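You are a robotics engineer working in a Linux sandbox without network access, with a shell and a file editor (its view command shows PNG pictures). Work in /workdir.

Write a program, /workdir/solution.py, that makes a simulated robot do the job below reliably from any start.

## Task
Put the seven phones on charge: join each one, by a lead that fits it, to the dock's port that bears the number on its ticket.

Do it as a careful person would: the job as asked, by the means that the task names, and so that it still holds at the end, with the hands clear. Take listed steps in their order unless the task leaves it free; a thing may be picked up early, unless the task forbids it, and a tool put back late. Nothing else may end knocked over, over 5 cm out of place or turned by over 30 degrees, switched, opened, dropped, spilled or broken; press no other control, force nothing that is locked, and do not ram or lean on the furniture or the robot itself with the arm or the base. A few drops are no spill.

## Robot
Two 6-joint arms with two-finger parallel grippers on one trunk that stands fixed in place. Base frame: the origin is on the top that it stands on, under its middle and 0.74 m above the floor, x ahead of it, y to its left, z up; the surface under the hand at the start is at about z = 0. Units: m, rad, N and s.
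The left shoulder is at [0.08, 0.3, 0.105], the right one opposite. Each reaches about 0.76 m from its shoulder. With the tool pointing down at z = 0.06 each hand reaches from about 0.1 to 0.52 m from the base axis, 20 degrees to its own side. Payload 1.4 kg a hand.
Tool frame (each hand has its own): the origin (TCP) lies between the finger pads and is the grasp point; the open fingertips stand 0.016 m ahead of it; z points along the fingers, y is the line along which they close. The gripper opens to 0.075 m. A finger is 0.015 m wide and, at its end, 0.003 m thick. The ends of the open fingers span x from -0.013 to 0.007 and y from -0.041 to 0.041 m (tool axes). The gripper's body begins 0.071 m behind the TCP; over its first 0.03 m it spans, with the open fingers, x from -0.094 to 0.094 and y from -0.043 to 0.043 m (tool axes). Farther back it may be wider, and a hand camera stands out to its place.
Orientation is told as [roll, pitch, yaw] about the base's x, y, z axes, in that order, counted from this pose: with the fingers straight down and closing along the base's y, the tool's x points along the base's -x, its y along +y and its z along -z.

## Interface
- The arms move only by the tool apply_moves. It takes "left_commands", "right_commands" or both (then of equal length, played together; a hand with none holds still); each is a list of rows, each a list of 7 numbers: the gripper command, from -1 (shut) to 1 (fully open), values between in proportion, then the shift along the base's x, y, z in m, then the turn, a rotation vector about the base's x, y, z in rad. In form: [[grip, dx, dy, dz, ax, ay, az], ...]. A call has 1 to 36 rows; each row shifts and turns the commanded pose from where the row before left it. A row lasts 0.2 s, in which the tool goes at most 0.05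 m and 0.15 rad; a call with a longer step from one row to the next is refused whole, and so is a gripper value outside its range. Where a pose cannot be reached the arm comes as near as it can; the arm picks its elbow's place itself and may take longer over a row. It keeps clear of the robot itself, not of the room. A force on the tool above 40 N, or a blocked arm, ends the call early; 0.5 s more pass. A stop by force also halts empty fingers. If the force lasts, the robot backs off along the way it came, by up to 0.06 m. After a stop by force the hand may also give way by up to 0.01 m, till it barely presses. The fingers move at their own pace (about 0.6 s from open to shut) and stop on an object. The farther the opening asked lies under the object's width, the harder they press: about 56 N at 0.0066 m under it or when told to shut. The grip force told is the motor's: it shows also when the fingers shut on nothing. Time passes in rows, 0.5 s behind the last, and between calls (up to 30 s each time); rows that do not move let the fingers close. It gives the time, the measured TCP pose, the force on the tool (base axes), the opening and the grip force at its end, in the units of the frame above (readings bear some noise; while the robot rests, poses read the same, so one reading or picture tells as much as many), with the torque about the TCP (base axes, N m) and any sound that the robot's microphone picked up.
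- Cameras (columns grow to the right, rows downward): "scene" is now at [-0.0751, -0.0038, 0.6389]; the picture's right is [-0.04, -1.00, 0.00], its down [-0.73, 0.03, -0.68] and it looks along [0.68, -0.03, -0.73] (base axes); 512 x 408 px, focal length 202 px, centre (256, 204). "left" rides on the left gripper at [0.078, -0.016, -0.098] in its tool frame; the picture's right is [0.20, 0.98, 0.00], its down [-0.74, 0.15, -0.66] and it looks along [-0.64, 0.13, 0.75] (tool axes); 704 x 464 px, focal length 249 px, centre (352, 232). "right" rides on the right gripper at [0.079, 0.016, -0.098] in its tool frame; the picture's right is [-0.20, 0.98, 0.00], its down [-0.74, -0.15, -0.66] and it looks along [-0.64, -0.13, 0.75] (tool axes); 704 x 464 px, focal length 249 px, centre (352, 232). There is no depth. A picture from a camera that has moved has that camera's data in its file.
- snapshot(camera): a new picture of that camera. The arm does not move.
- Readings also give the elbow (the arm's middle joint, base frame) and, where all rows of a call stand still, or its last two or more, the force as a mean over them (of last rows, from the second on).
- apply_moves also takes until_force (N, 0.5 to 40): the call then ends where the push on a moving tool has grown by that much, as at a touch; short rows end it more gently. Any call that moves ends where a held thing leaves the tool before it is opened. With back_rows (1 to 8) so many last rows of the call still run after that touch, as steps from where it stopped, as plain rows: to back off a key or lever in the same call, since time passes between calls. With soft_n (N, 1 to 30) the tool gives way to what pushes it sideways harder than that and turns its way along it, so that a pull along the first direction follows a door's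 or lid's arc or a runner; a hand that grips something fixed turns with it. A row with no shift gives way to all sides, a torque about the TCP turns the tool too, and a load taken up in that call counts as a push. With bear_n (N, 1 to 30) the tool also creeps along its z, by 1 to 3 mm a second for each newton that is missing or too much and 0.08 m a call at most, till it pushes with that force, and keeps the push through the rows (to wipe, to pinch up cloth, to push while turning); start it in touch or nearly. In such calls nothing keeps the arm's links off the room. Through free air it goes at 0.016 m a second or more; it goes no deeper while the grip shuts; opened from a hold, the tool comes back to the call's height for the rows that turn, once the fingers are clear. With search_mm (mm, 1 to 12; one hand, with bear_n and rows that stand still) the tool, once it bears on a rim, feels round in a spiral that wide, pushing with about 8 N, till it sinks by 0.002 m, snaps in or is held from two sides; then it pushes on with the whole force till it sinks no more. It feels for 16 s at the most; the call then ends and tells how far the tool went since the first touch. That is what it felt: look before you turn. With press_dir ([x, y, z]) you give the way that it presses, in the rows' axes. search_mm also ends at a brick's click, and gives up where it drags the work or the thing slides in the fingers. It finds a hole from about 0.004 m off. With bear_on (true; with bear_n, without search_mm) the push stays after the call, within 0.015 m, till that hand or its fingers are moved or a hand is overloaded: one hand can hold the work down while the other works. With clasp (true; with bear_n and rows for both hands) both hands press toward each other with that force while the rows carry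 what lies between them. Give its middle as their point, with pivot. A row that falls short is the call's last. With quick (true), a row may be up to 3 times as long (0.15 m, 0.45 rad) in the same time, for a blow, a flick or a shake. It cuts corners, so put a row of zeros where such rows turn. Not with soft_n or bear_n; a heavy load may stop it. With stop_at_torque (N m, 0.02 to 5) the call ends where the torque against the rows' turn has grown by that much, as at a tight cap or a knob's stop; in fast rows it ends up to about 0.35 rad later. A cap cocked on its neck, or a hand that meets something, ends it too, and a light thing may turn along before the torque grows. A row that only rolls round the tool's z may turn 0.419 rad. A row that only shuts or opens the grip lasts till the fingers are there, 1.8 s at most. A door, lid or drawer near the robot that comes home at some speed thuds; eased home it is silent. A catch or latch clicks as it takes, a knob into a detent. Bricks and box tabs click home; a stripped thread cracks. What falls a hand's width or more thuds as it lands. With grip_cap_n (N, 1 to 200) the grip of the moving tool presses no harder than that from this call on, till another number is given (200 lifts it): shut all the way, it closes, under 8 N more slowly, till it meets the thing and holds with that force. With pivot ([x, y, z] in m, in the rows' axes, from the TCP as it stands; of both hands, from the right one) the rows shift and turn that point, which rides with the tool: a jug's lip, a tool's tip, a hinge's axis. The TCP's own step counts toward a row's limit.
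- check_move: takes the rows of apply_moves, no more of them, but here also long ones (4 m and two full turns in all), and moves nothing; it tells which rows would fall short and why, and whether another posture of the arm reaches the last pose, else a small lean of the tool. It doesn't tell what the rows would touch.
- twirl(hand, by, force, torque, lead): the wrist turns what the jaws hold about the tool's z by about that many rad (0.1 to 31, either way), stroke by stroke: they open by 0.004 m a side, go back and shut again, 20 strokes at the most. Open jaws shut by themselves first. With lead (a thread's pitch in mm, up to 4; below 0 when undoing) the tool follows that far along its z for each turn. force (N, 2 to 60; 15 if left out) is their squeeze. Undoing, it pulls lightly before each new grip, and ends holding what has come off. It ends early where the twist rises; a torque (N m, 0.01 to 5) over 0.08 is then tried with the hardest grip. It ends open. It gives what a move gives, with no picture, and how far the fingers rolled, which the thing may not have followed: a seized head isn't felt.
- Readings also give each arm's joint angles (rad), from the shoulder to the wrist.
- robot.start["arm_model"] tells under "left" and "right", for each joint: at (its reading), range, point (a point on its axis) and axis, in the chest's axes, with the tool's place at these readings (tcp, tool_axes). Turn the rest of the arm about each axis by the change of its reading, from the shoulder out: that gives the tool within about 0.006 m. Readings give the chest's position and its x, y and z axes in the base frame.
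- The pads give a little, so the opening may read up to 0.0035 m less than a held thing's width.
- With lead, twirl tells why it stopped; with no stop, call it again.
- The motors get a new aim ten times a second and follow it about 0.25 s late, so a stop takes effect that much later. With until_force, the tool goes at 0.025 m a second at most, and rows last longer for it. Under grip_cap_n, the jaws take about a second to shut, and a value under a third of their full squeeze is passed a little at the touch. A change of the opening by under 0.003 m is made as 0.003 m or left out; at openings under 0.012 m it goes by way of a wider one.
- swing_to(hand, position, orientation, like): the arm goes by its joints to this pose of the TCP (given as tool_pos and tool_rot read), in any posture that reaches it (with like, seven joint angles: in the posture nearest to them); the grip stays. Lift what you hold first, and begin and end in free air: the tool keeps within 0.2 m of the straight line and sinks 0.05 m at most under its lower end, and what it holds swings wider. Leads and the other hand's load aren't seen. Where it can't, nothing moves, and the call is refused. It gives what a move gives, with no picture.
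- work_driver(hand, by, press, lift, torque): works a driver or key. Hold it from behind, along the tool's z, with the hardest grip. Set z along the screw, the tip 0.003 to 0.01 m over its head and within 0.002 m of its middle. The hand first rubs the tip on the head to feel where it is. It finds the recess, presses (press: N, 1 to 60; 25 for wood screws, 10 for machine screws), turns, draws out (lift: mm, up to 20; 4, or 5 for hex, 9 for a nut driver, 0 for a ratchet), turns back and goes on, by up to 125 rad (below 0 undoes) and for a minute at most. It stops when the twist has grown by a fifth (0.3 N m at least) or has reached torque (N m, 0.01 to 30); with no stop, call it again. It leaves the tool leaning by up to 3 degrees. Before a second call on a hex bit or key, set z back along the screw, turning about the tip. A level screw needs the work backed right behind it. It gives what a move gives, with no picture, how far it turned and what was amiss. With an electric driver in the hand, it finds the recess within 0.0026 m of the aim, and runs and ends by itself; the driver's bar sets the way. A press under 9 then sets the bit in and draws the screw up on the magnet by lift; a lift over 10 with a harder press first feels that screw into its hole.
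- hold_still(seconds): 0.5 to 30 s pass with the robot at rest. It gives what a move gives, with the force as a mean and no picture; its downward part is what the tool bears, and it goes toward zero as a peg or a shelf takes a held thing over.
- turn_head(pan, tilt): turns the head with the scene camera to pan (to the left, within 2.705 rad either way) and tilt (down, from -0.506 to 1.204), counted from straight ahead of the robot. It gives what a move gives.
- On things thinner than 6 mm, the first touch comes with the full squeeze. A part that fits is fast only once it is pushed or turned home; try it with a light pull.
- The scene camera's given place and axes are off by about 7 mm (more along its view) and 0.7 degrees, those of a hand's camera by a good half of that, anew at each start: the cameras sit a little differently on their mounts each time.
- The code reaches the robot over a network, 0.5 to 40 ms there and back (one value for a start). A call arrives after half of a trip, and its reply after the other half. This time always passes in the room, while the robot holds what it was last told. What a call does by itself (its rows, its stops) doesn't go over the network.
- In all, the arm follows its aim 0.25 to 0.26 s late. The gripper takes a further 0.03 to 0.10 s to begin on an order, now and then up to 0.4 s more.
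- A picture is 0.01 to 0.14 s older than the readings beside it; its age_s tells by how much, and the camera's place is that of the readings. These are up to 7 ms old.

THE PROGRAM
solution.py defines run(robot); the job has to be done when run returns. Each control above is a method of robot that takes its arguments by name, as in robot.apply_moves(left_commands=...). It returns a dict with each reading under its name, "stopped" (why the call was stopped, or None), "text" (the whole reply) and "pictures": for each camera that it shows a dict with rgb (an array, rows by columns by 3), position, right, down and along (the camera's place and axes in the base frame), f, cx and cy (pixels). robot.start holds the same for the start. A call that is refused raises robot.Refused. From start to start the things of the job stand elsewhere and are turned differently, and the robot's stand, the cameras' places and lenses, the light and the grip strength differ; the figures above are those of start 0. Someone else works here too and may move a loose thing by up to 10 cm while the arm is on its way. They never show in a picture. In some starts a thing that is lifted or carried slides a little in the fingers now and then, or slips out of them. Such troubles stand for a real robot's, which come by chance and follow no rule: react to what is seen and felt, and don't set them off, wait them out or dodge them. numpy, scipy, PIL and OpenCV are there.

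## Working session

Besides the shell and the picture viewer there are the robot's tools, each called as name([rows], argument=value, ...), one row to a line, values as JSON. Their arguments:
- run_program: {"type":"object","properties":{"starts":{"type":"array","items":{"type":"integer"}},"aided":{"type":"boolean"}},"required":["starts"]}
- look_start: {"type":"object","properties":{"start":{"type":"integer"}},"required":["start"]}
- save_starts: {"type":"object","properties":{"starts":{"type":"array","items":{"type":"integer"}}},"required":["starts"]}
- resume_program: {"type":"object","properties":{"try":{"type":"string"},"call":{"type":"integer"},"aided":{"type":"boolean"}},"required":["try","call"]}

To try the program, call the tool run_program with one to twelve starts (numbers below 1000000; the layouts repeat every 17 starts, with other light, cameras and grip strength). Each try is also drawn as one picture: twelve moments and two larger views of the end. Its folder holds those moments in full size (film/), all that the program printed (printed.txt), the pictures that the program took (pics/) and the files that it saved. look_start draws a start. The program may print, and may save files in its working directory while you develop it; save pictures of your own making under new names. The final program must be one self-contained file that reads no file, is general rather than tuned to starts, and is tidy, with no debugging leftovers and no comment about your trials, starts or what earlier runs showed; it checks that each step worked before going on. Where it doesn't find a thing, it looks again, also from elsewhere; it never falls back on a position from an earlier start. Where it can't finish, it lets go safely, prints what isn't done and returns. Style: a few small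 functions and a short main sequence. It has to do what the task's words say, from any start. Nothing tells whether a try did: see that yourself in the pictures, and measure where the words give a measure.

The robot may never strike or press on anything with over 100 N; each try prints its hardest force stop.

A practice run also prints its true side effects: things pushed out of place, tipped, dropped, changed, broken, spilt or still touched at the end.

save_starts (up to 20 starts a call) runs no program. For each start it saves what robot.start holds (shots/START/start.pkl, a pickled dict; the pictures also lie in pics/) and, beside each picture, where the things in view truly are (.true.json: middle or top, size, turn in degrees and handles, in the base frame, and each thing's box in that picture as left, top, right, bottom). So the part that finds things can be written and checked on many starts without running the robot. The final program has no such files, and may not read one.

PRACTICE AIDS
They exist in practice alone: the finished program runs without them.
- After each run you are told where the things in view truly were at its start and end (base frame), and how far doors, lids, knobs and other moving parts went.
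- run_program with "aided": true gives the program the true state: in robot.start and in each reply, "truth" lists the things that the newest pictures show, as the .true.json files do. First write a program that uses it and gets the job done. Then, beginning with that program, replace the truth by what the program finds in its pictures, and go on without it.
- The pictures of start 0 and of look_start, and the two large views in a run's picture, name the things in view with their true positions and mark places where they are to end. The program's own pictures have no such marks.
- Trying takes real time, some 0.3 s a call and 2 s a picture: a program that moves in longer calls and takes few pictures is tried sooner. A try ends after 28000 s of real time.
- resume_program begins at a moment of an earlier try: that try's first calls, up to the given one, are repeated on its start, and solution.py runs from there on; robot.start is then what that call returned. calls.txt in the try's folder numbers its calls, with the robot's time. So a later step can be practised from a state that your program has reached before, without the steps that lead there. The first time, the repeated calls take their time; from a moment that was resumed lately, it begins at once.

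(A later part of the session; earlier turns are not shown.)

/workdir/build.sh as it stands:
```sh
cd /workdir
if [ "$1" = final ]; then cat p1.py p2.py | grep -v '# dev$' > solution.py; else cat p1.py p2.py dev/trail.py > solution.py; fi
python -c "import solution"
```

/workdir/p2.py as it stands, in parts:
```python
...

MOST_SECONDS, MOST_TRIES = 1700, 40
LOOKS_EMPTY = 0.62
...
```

View /workdir/tmp/a.png

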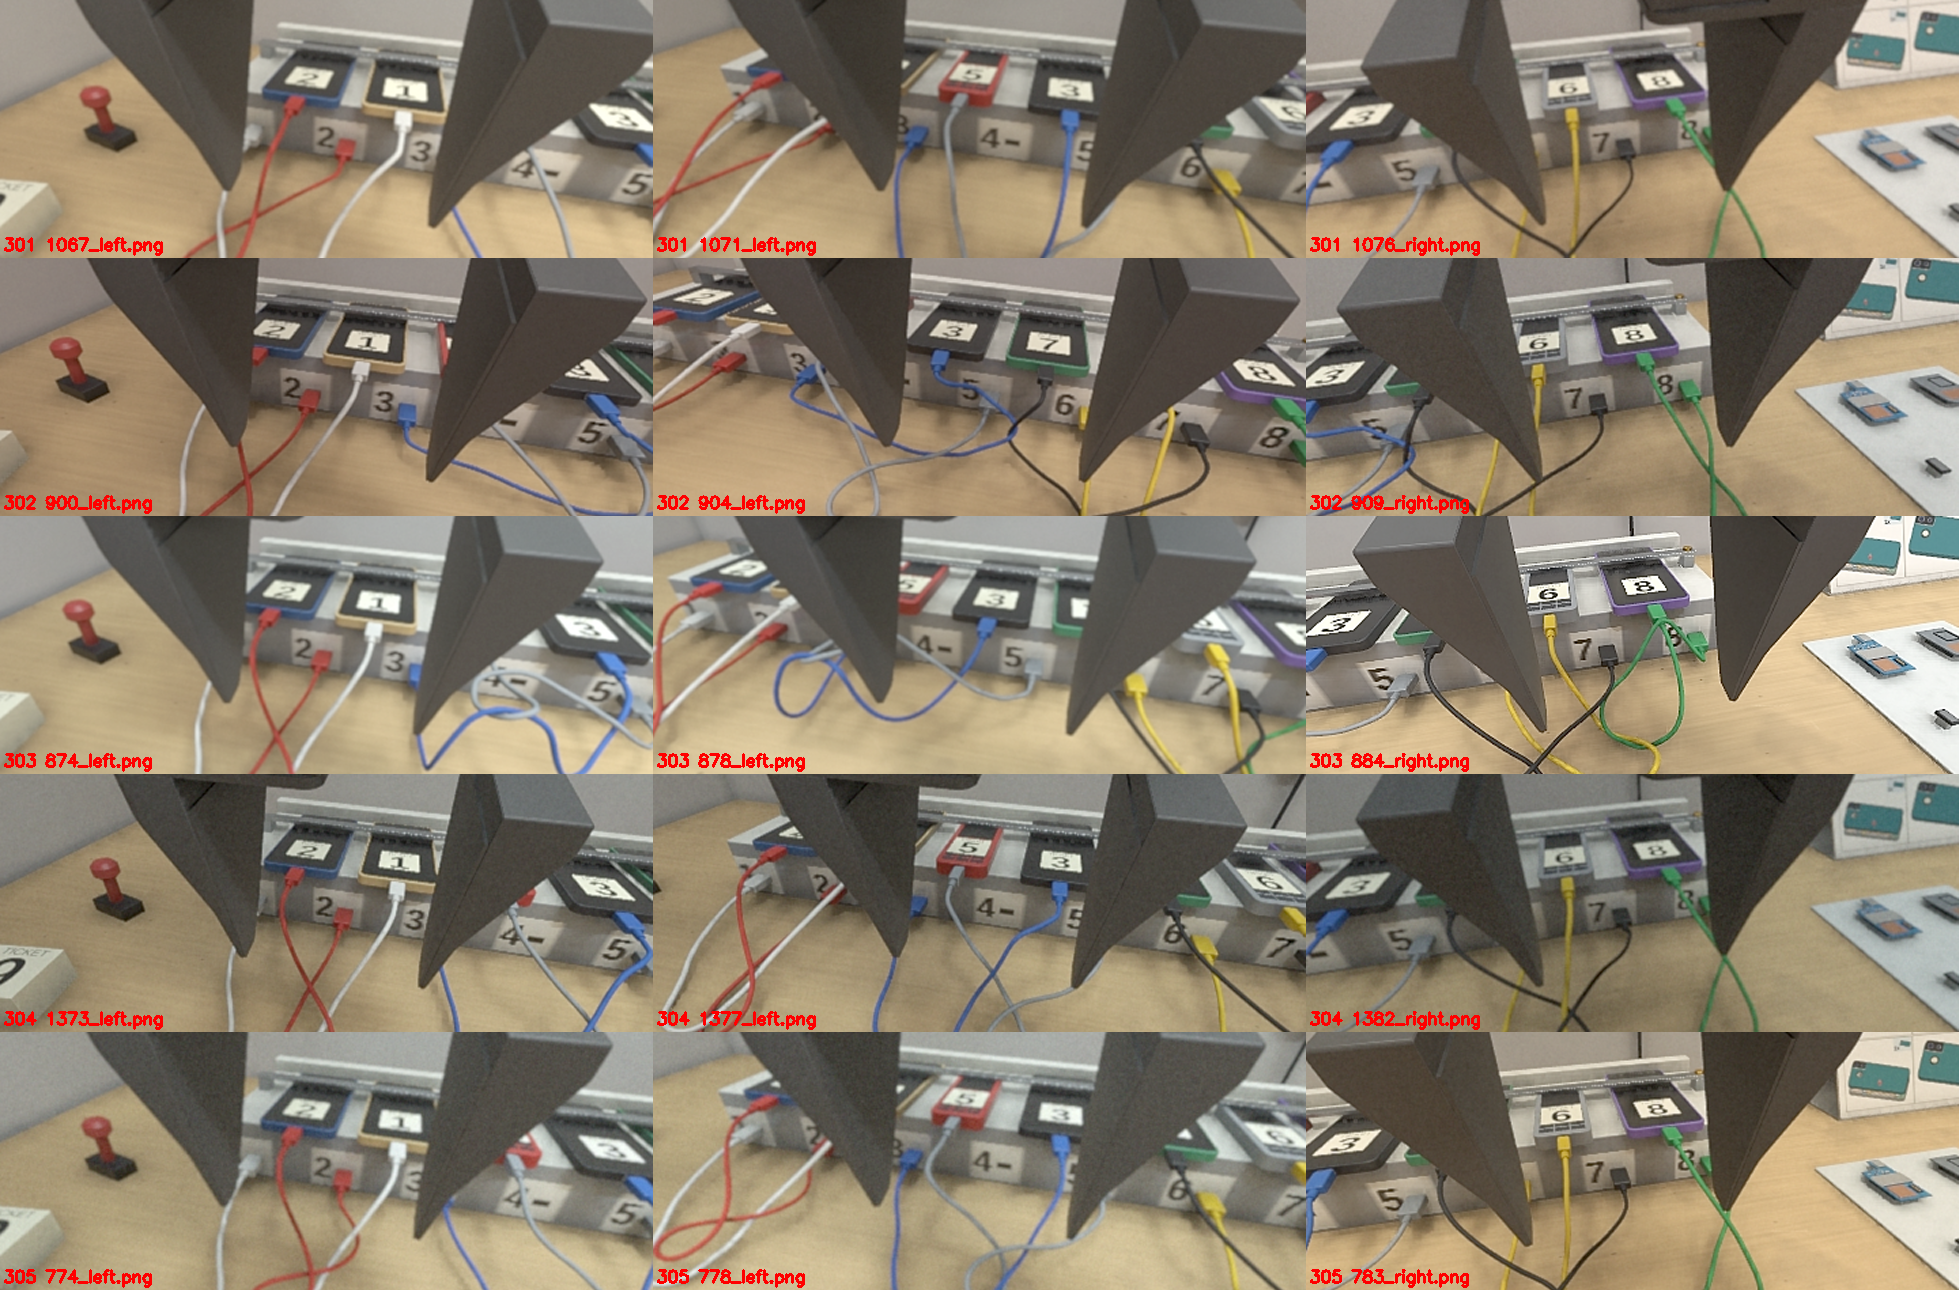

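View /workdir/tmp/b.png

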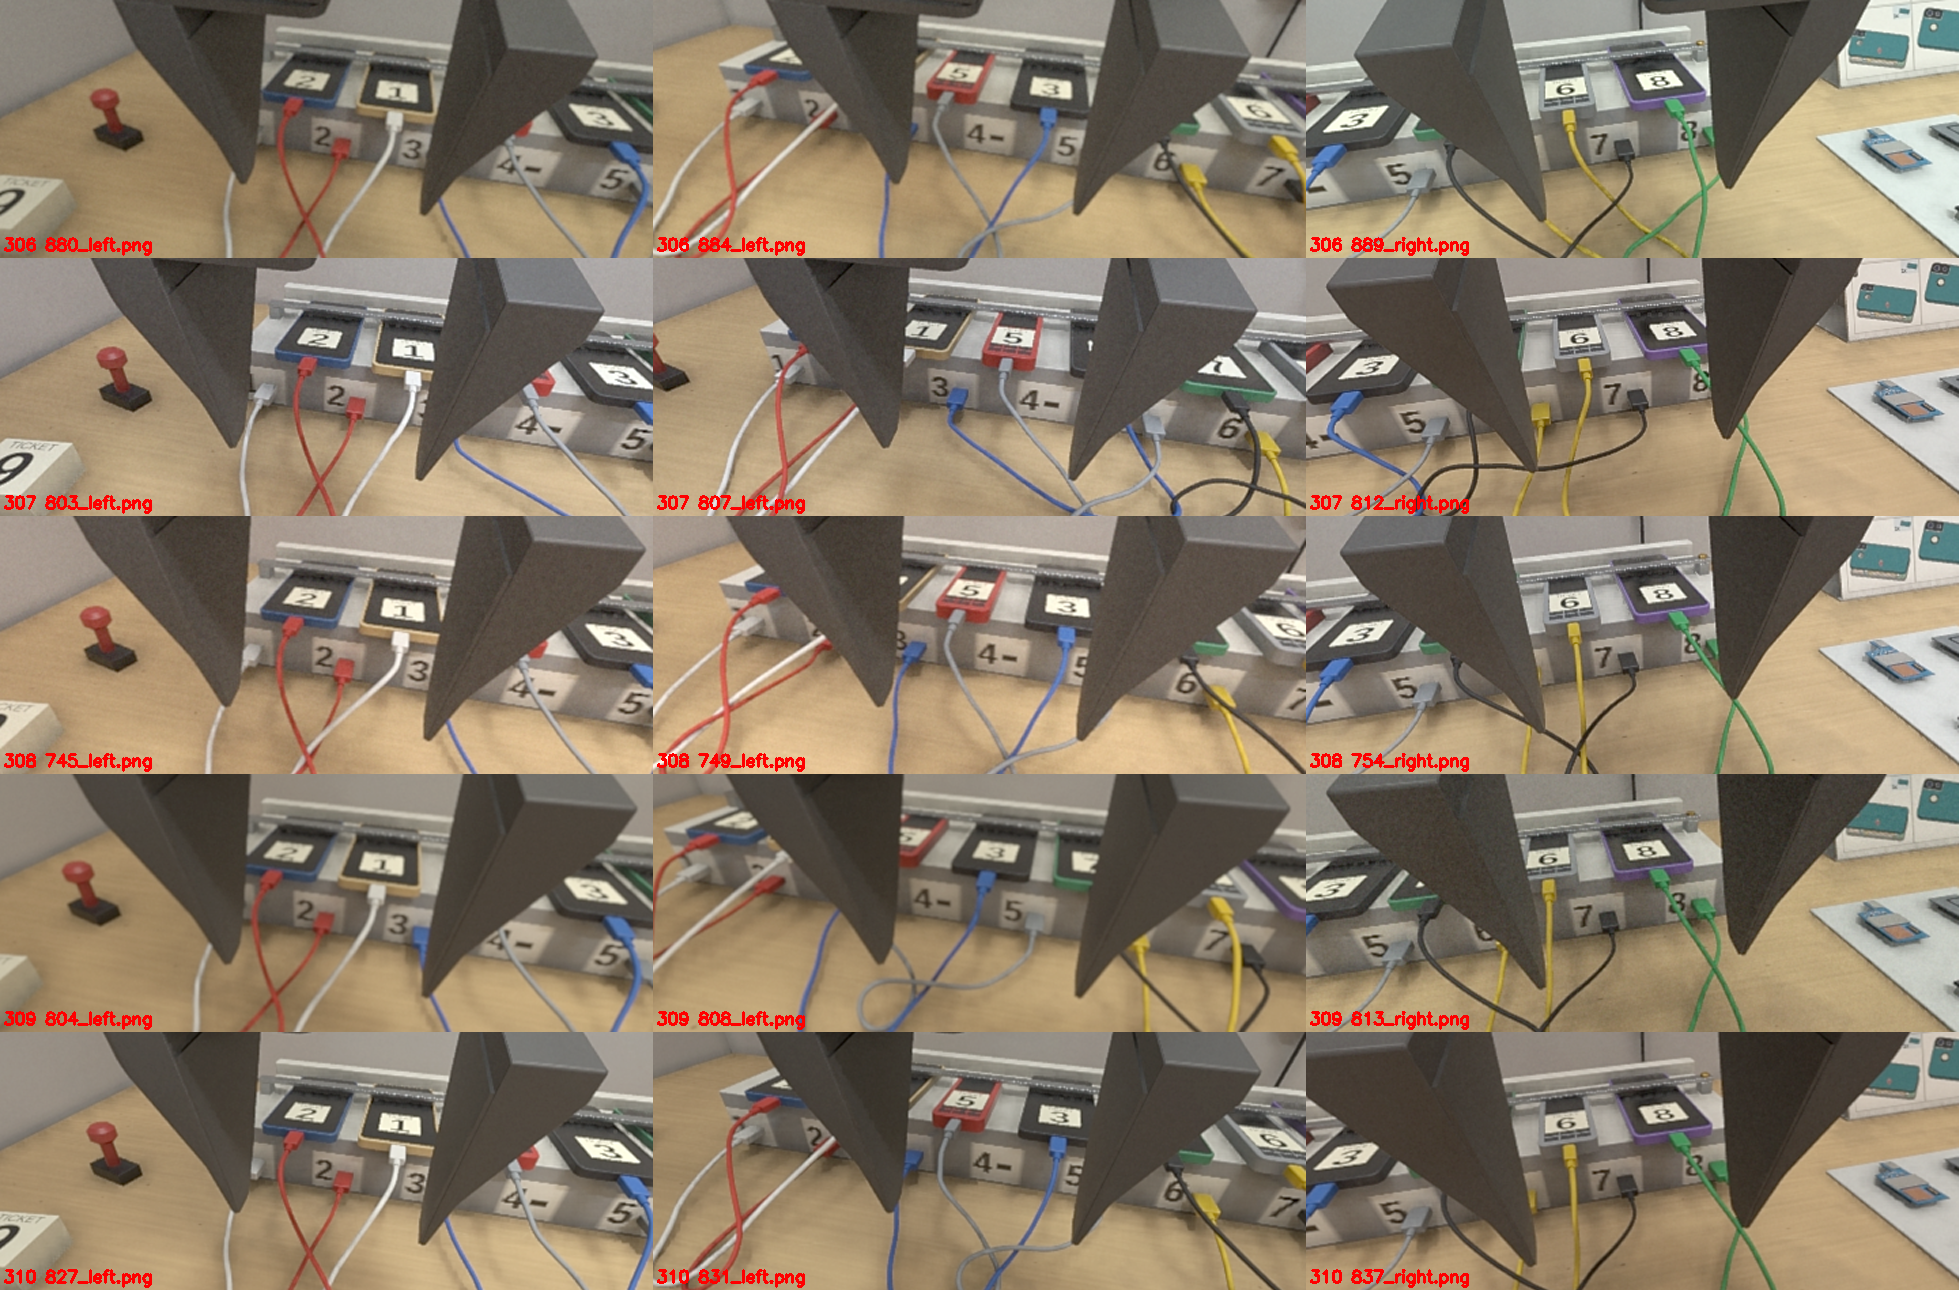

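```bash
cd /workdir; python - <<'E'
import glob,cv2,numpy as np
def tile(n,k):
    f=sorted(glob.glob(f'runs/032_start{n}/pics/*.png'),key=lambda f:int(f.split('/')[-1].split('_')[0]))[-8:][k]
    im=cv2.imread(f)[::-1,::-1][135:275,260:445]
    im=cv2.resize(np.uint8(255*(im/255)**.7),None,fx=2,fy=2,interpolation=cv2.INTER_CUBIC); cv2.putText(im,f'{n}',(3,272),0,.6,(0,0,255),2); return im
T=[tile(n,4) for n in range(301,311)]+[tile(n,2) for n in (302,303,309)]+[tile(305,3),tile(305,7)]
cv2.imwrite('tmp/a.png',np.vstack([np.hstack(T[i:i+5]) for i in (0,5,10)]))
E
```

```text
(no output)
```

View /workdir/tmp/a.png

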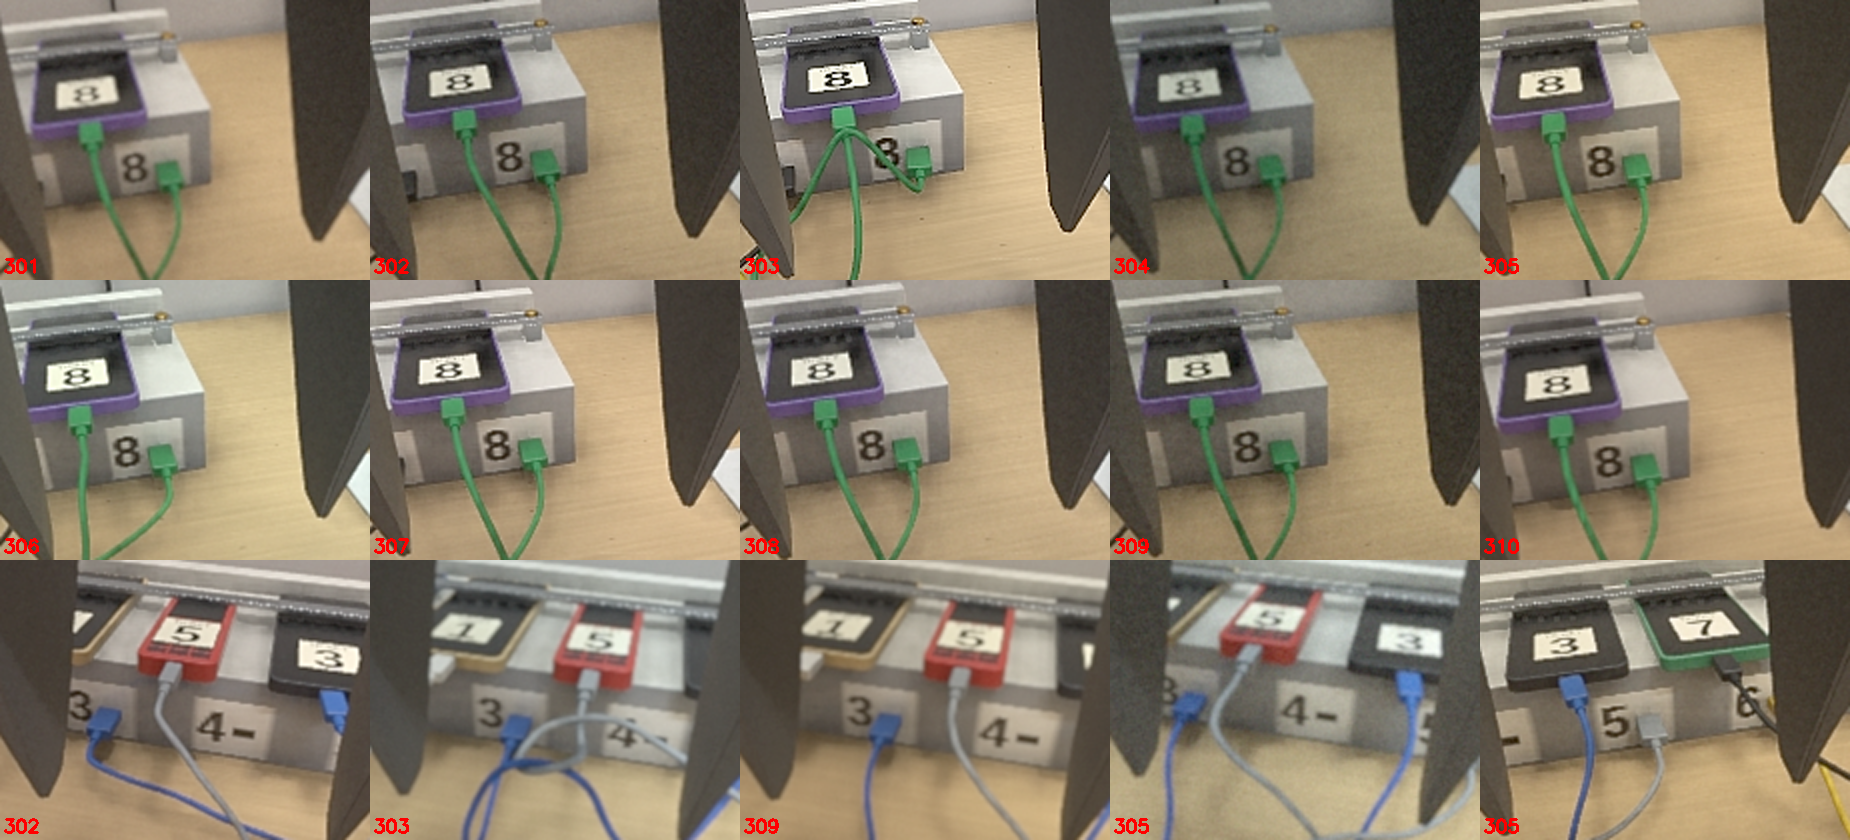

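```bash
cd /workdir; sed -i 's/MOST_SECONDS, MOST_TRIES = 1700, 40/MOST_SECONDS, MOST_TRIES = 3600, 40/' p2.py; bash build.sh final; diff runs/032_start301/solution.py solution.py; grep -nE '^(import|from) ' solution.py; grep -cE 'DEBUG|note\(|# dev|truth|open\(' solution.py
```

```text
850c850
< MOST_SECONDS, MOST_TRIES = 1700, 40
---
> MOST_SECONDS, MOST_TRIES = 3600, 40
7:from collections import Counter, namedtuple
8:from functools import partial
9:from itertools import product
11:import cv2
12:import numpy as np
13:from numpy.linalg import inv, norm, solve
14:from scipy.optimize import linear_sum_assignment
15:from scipy.spatial.distance import cdist
16:from scipy.spatial.transform import Rotation
0
```

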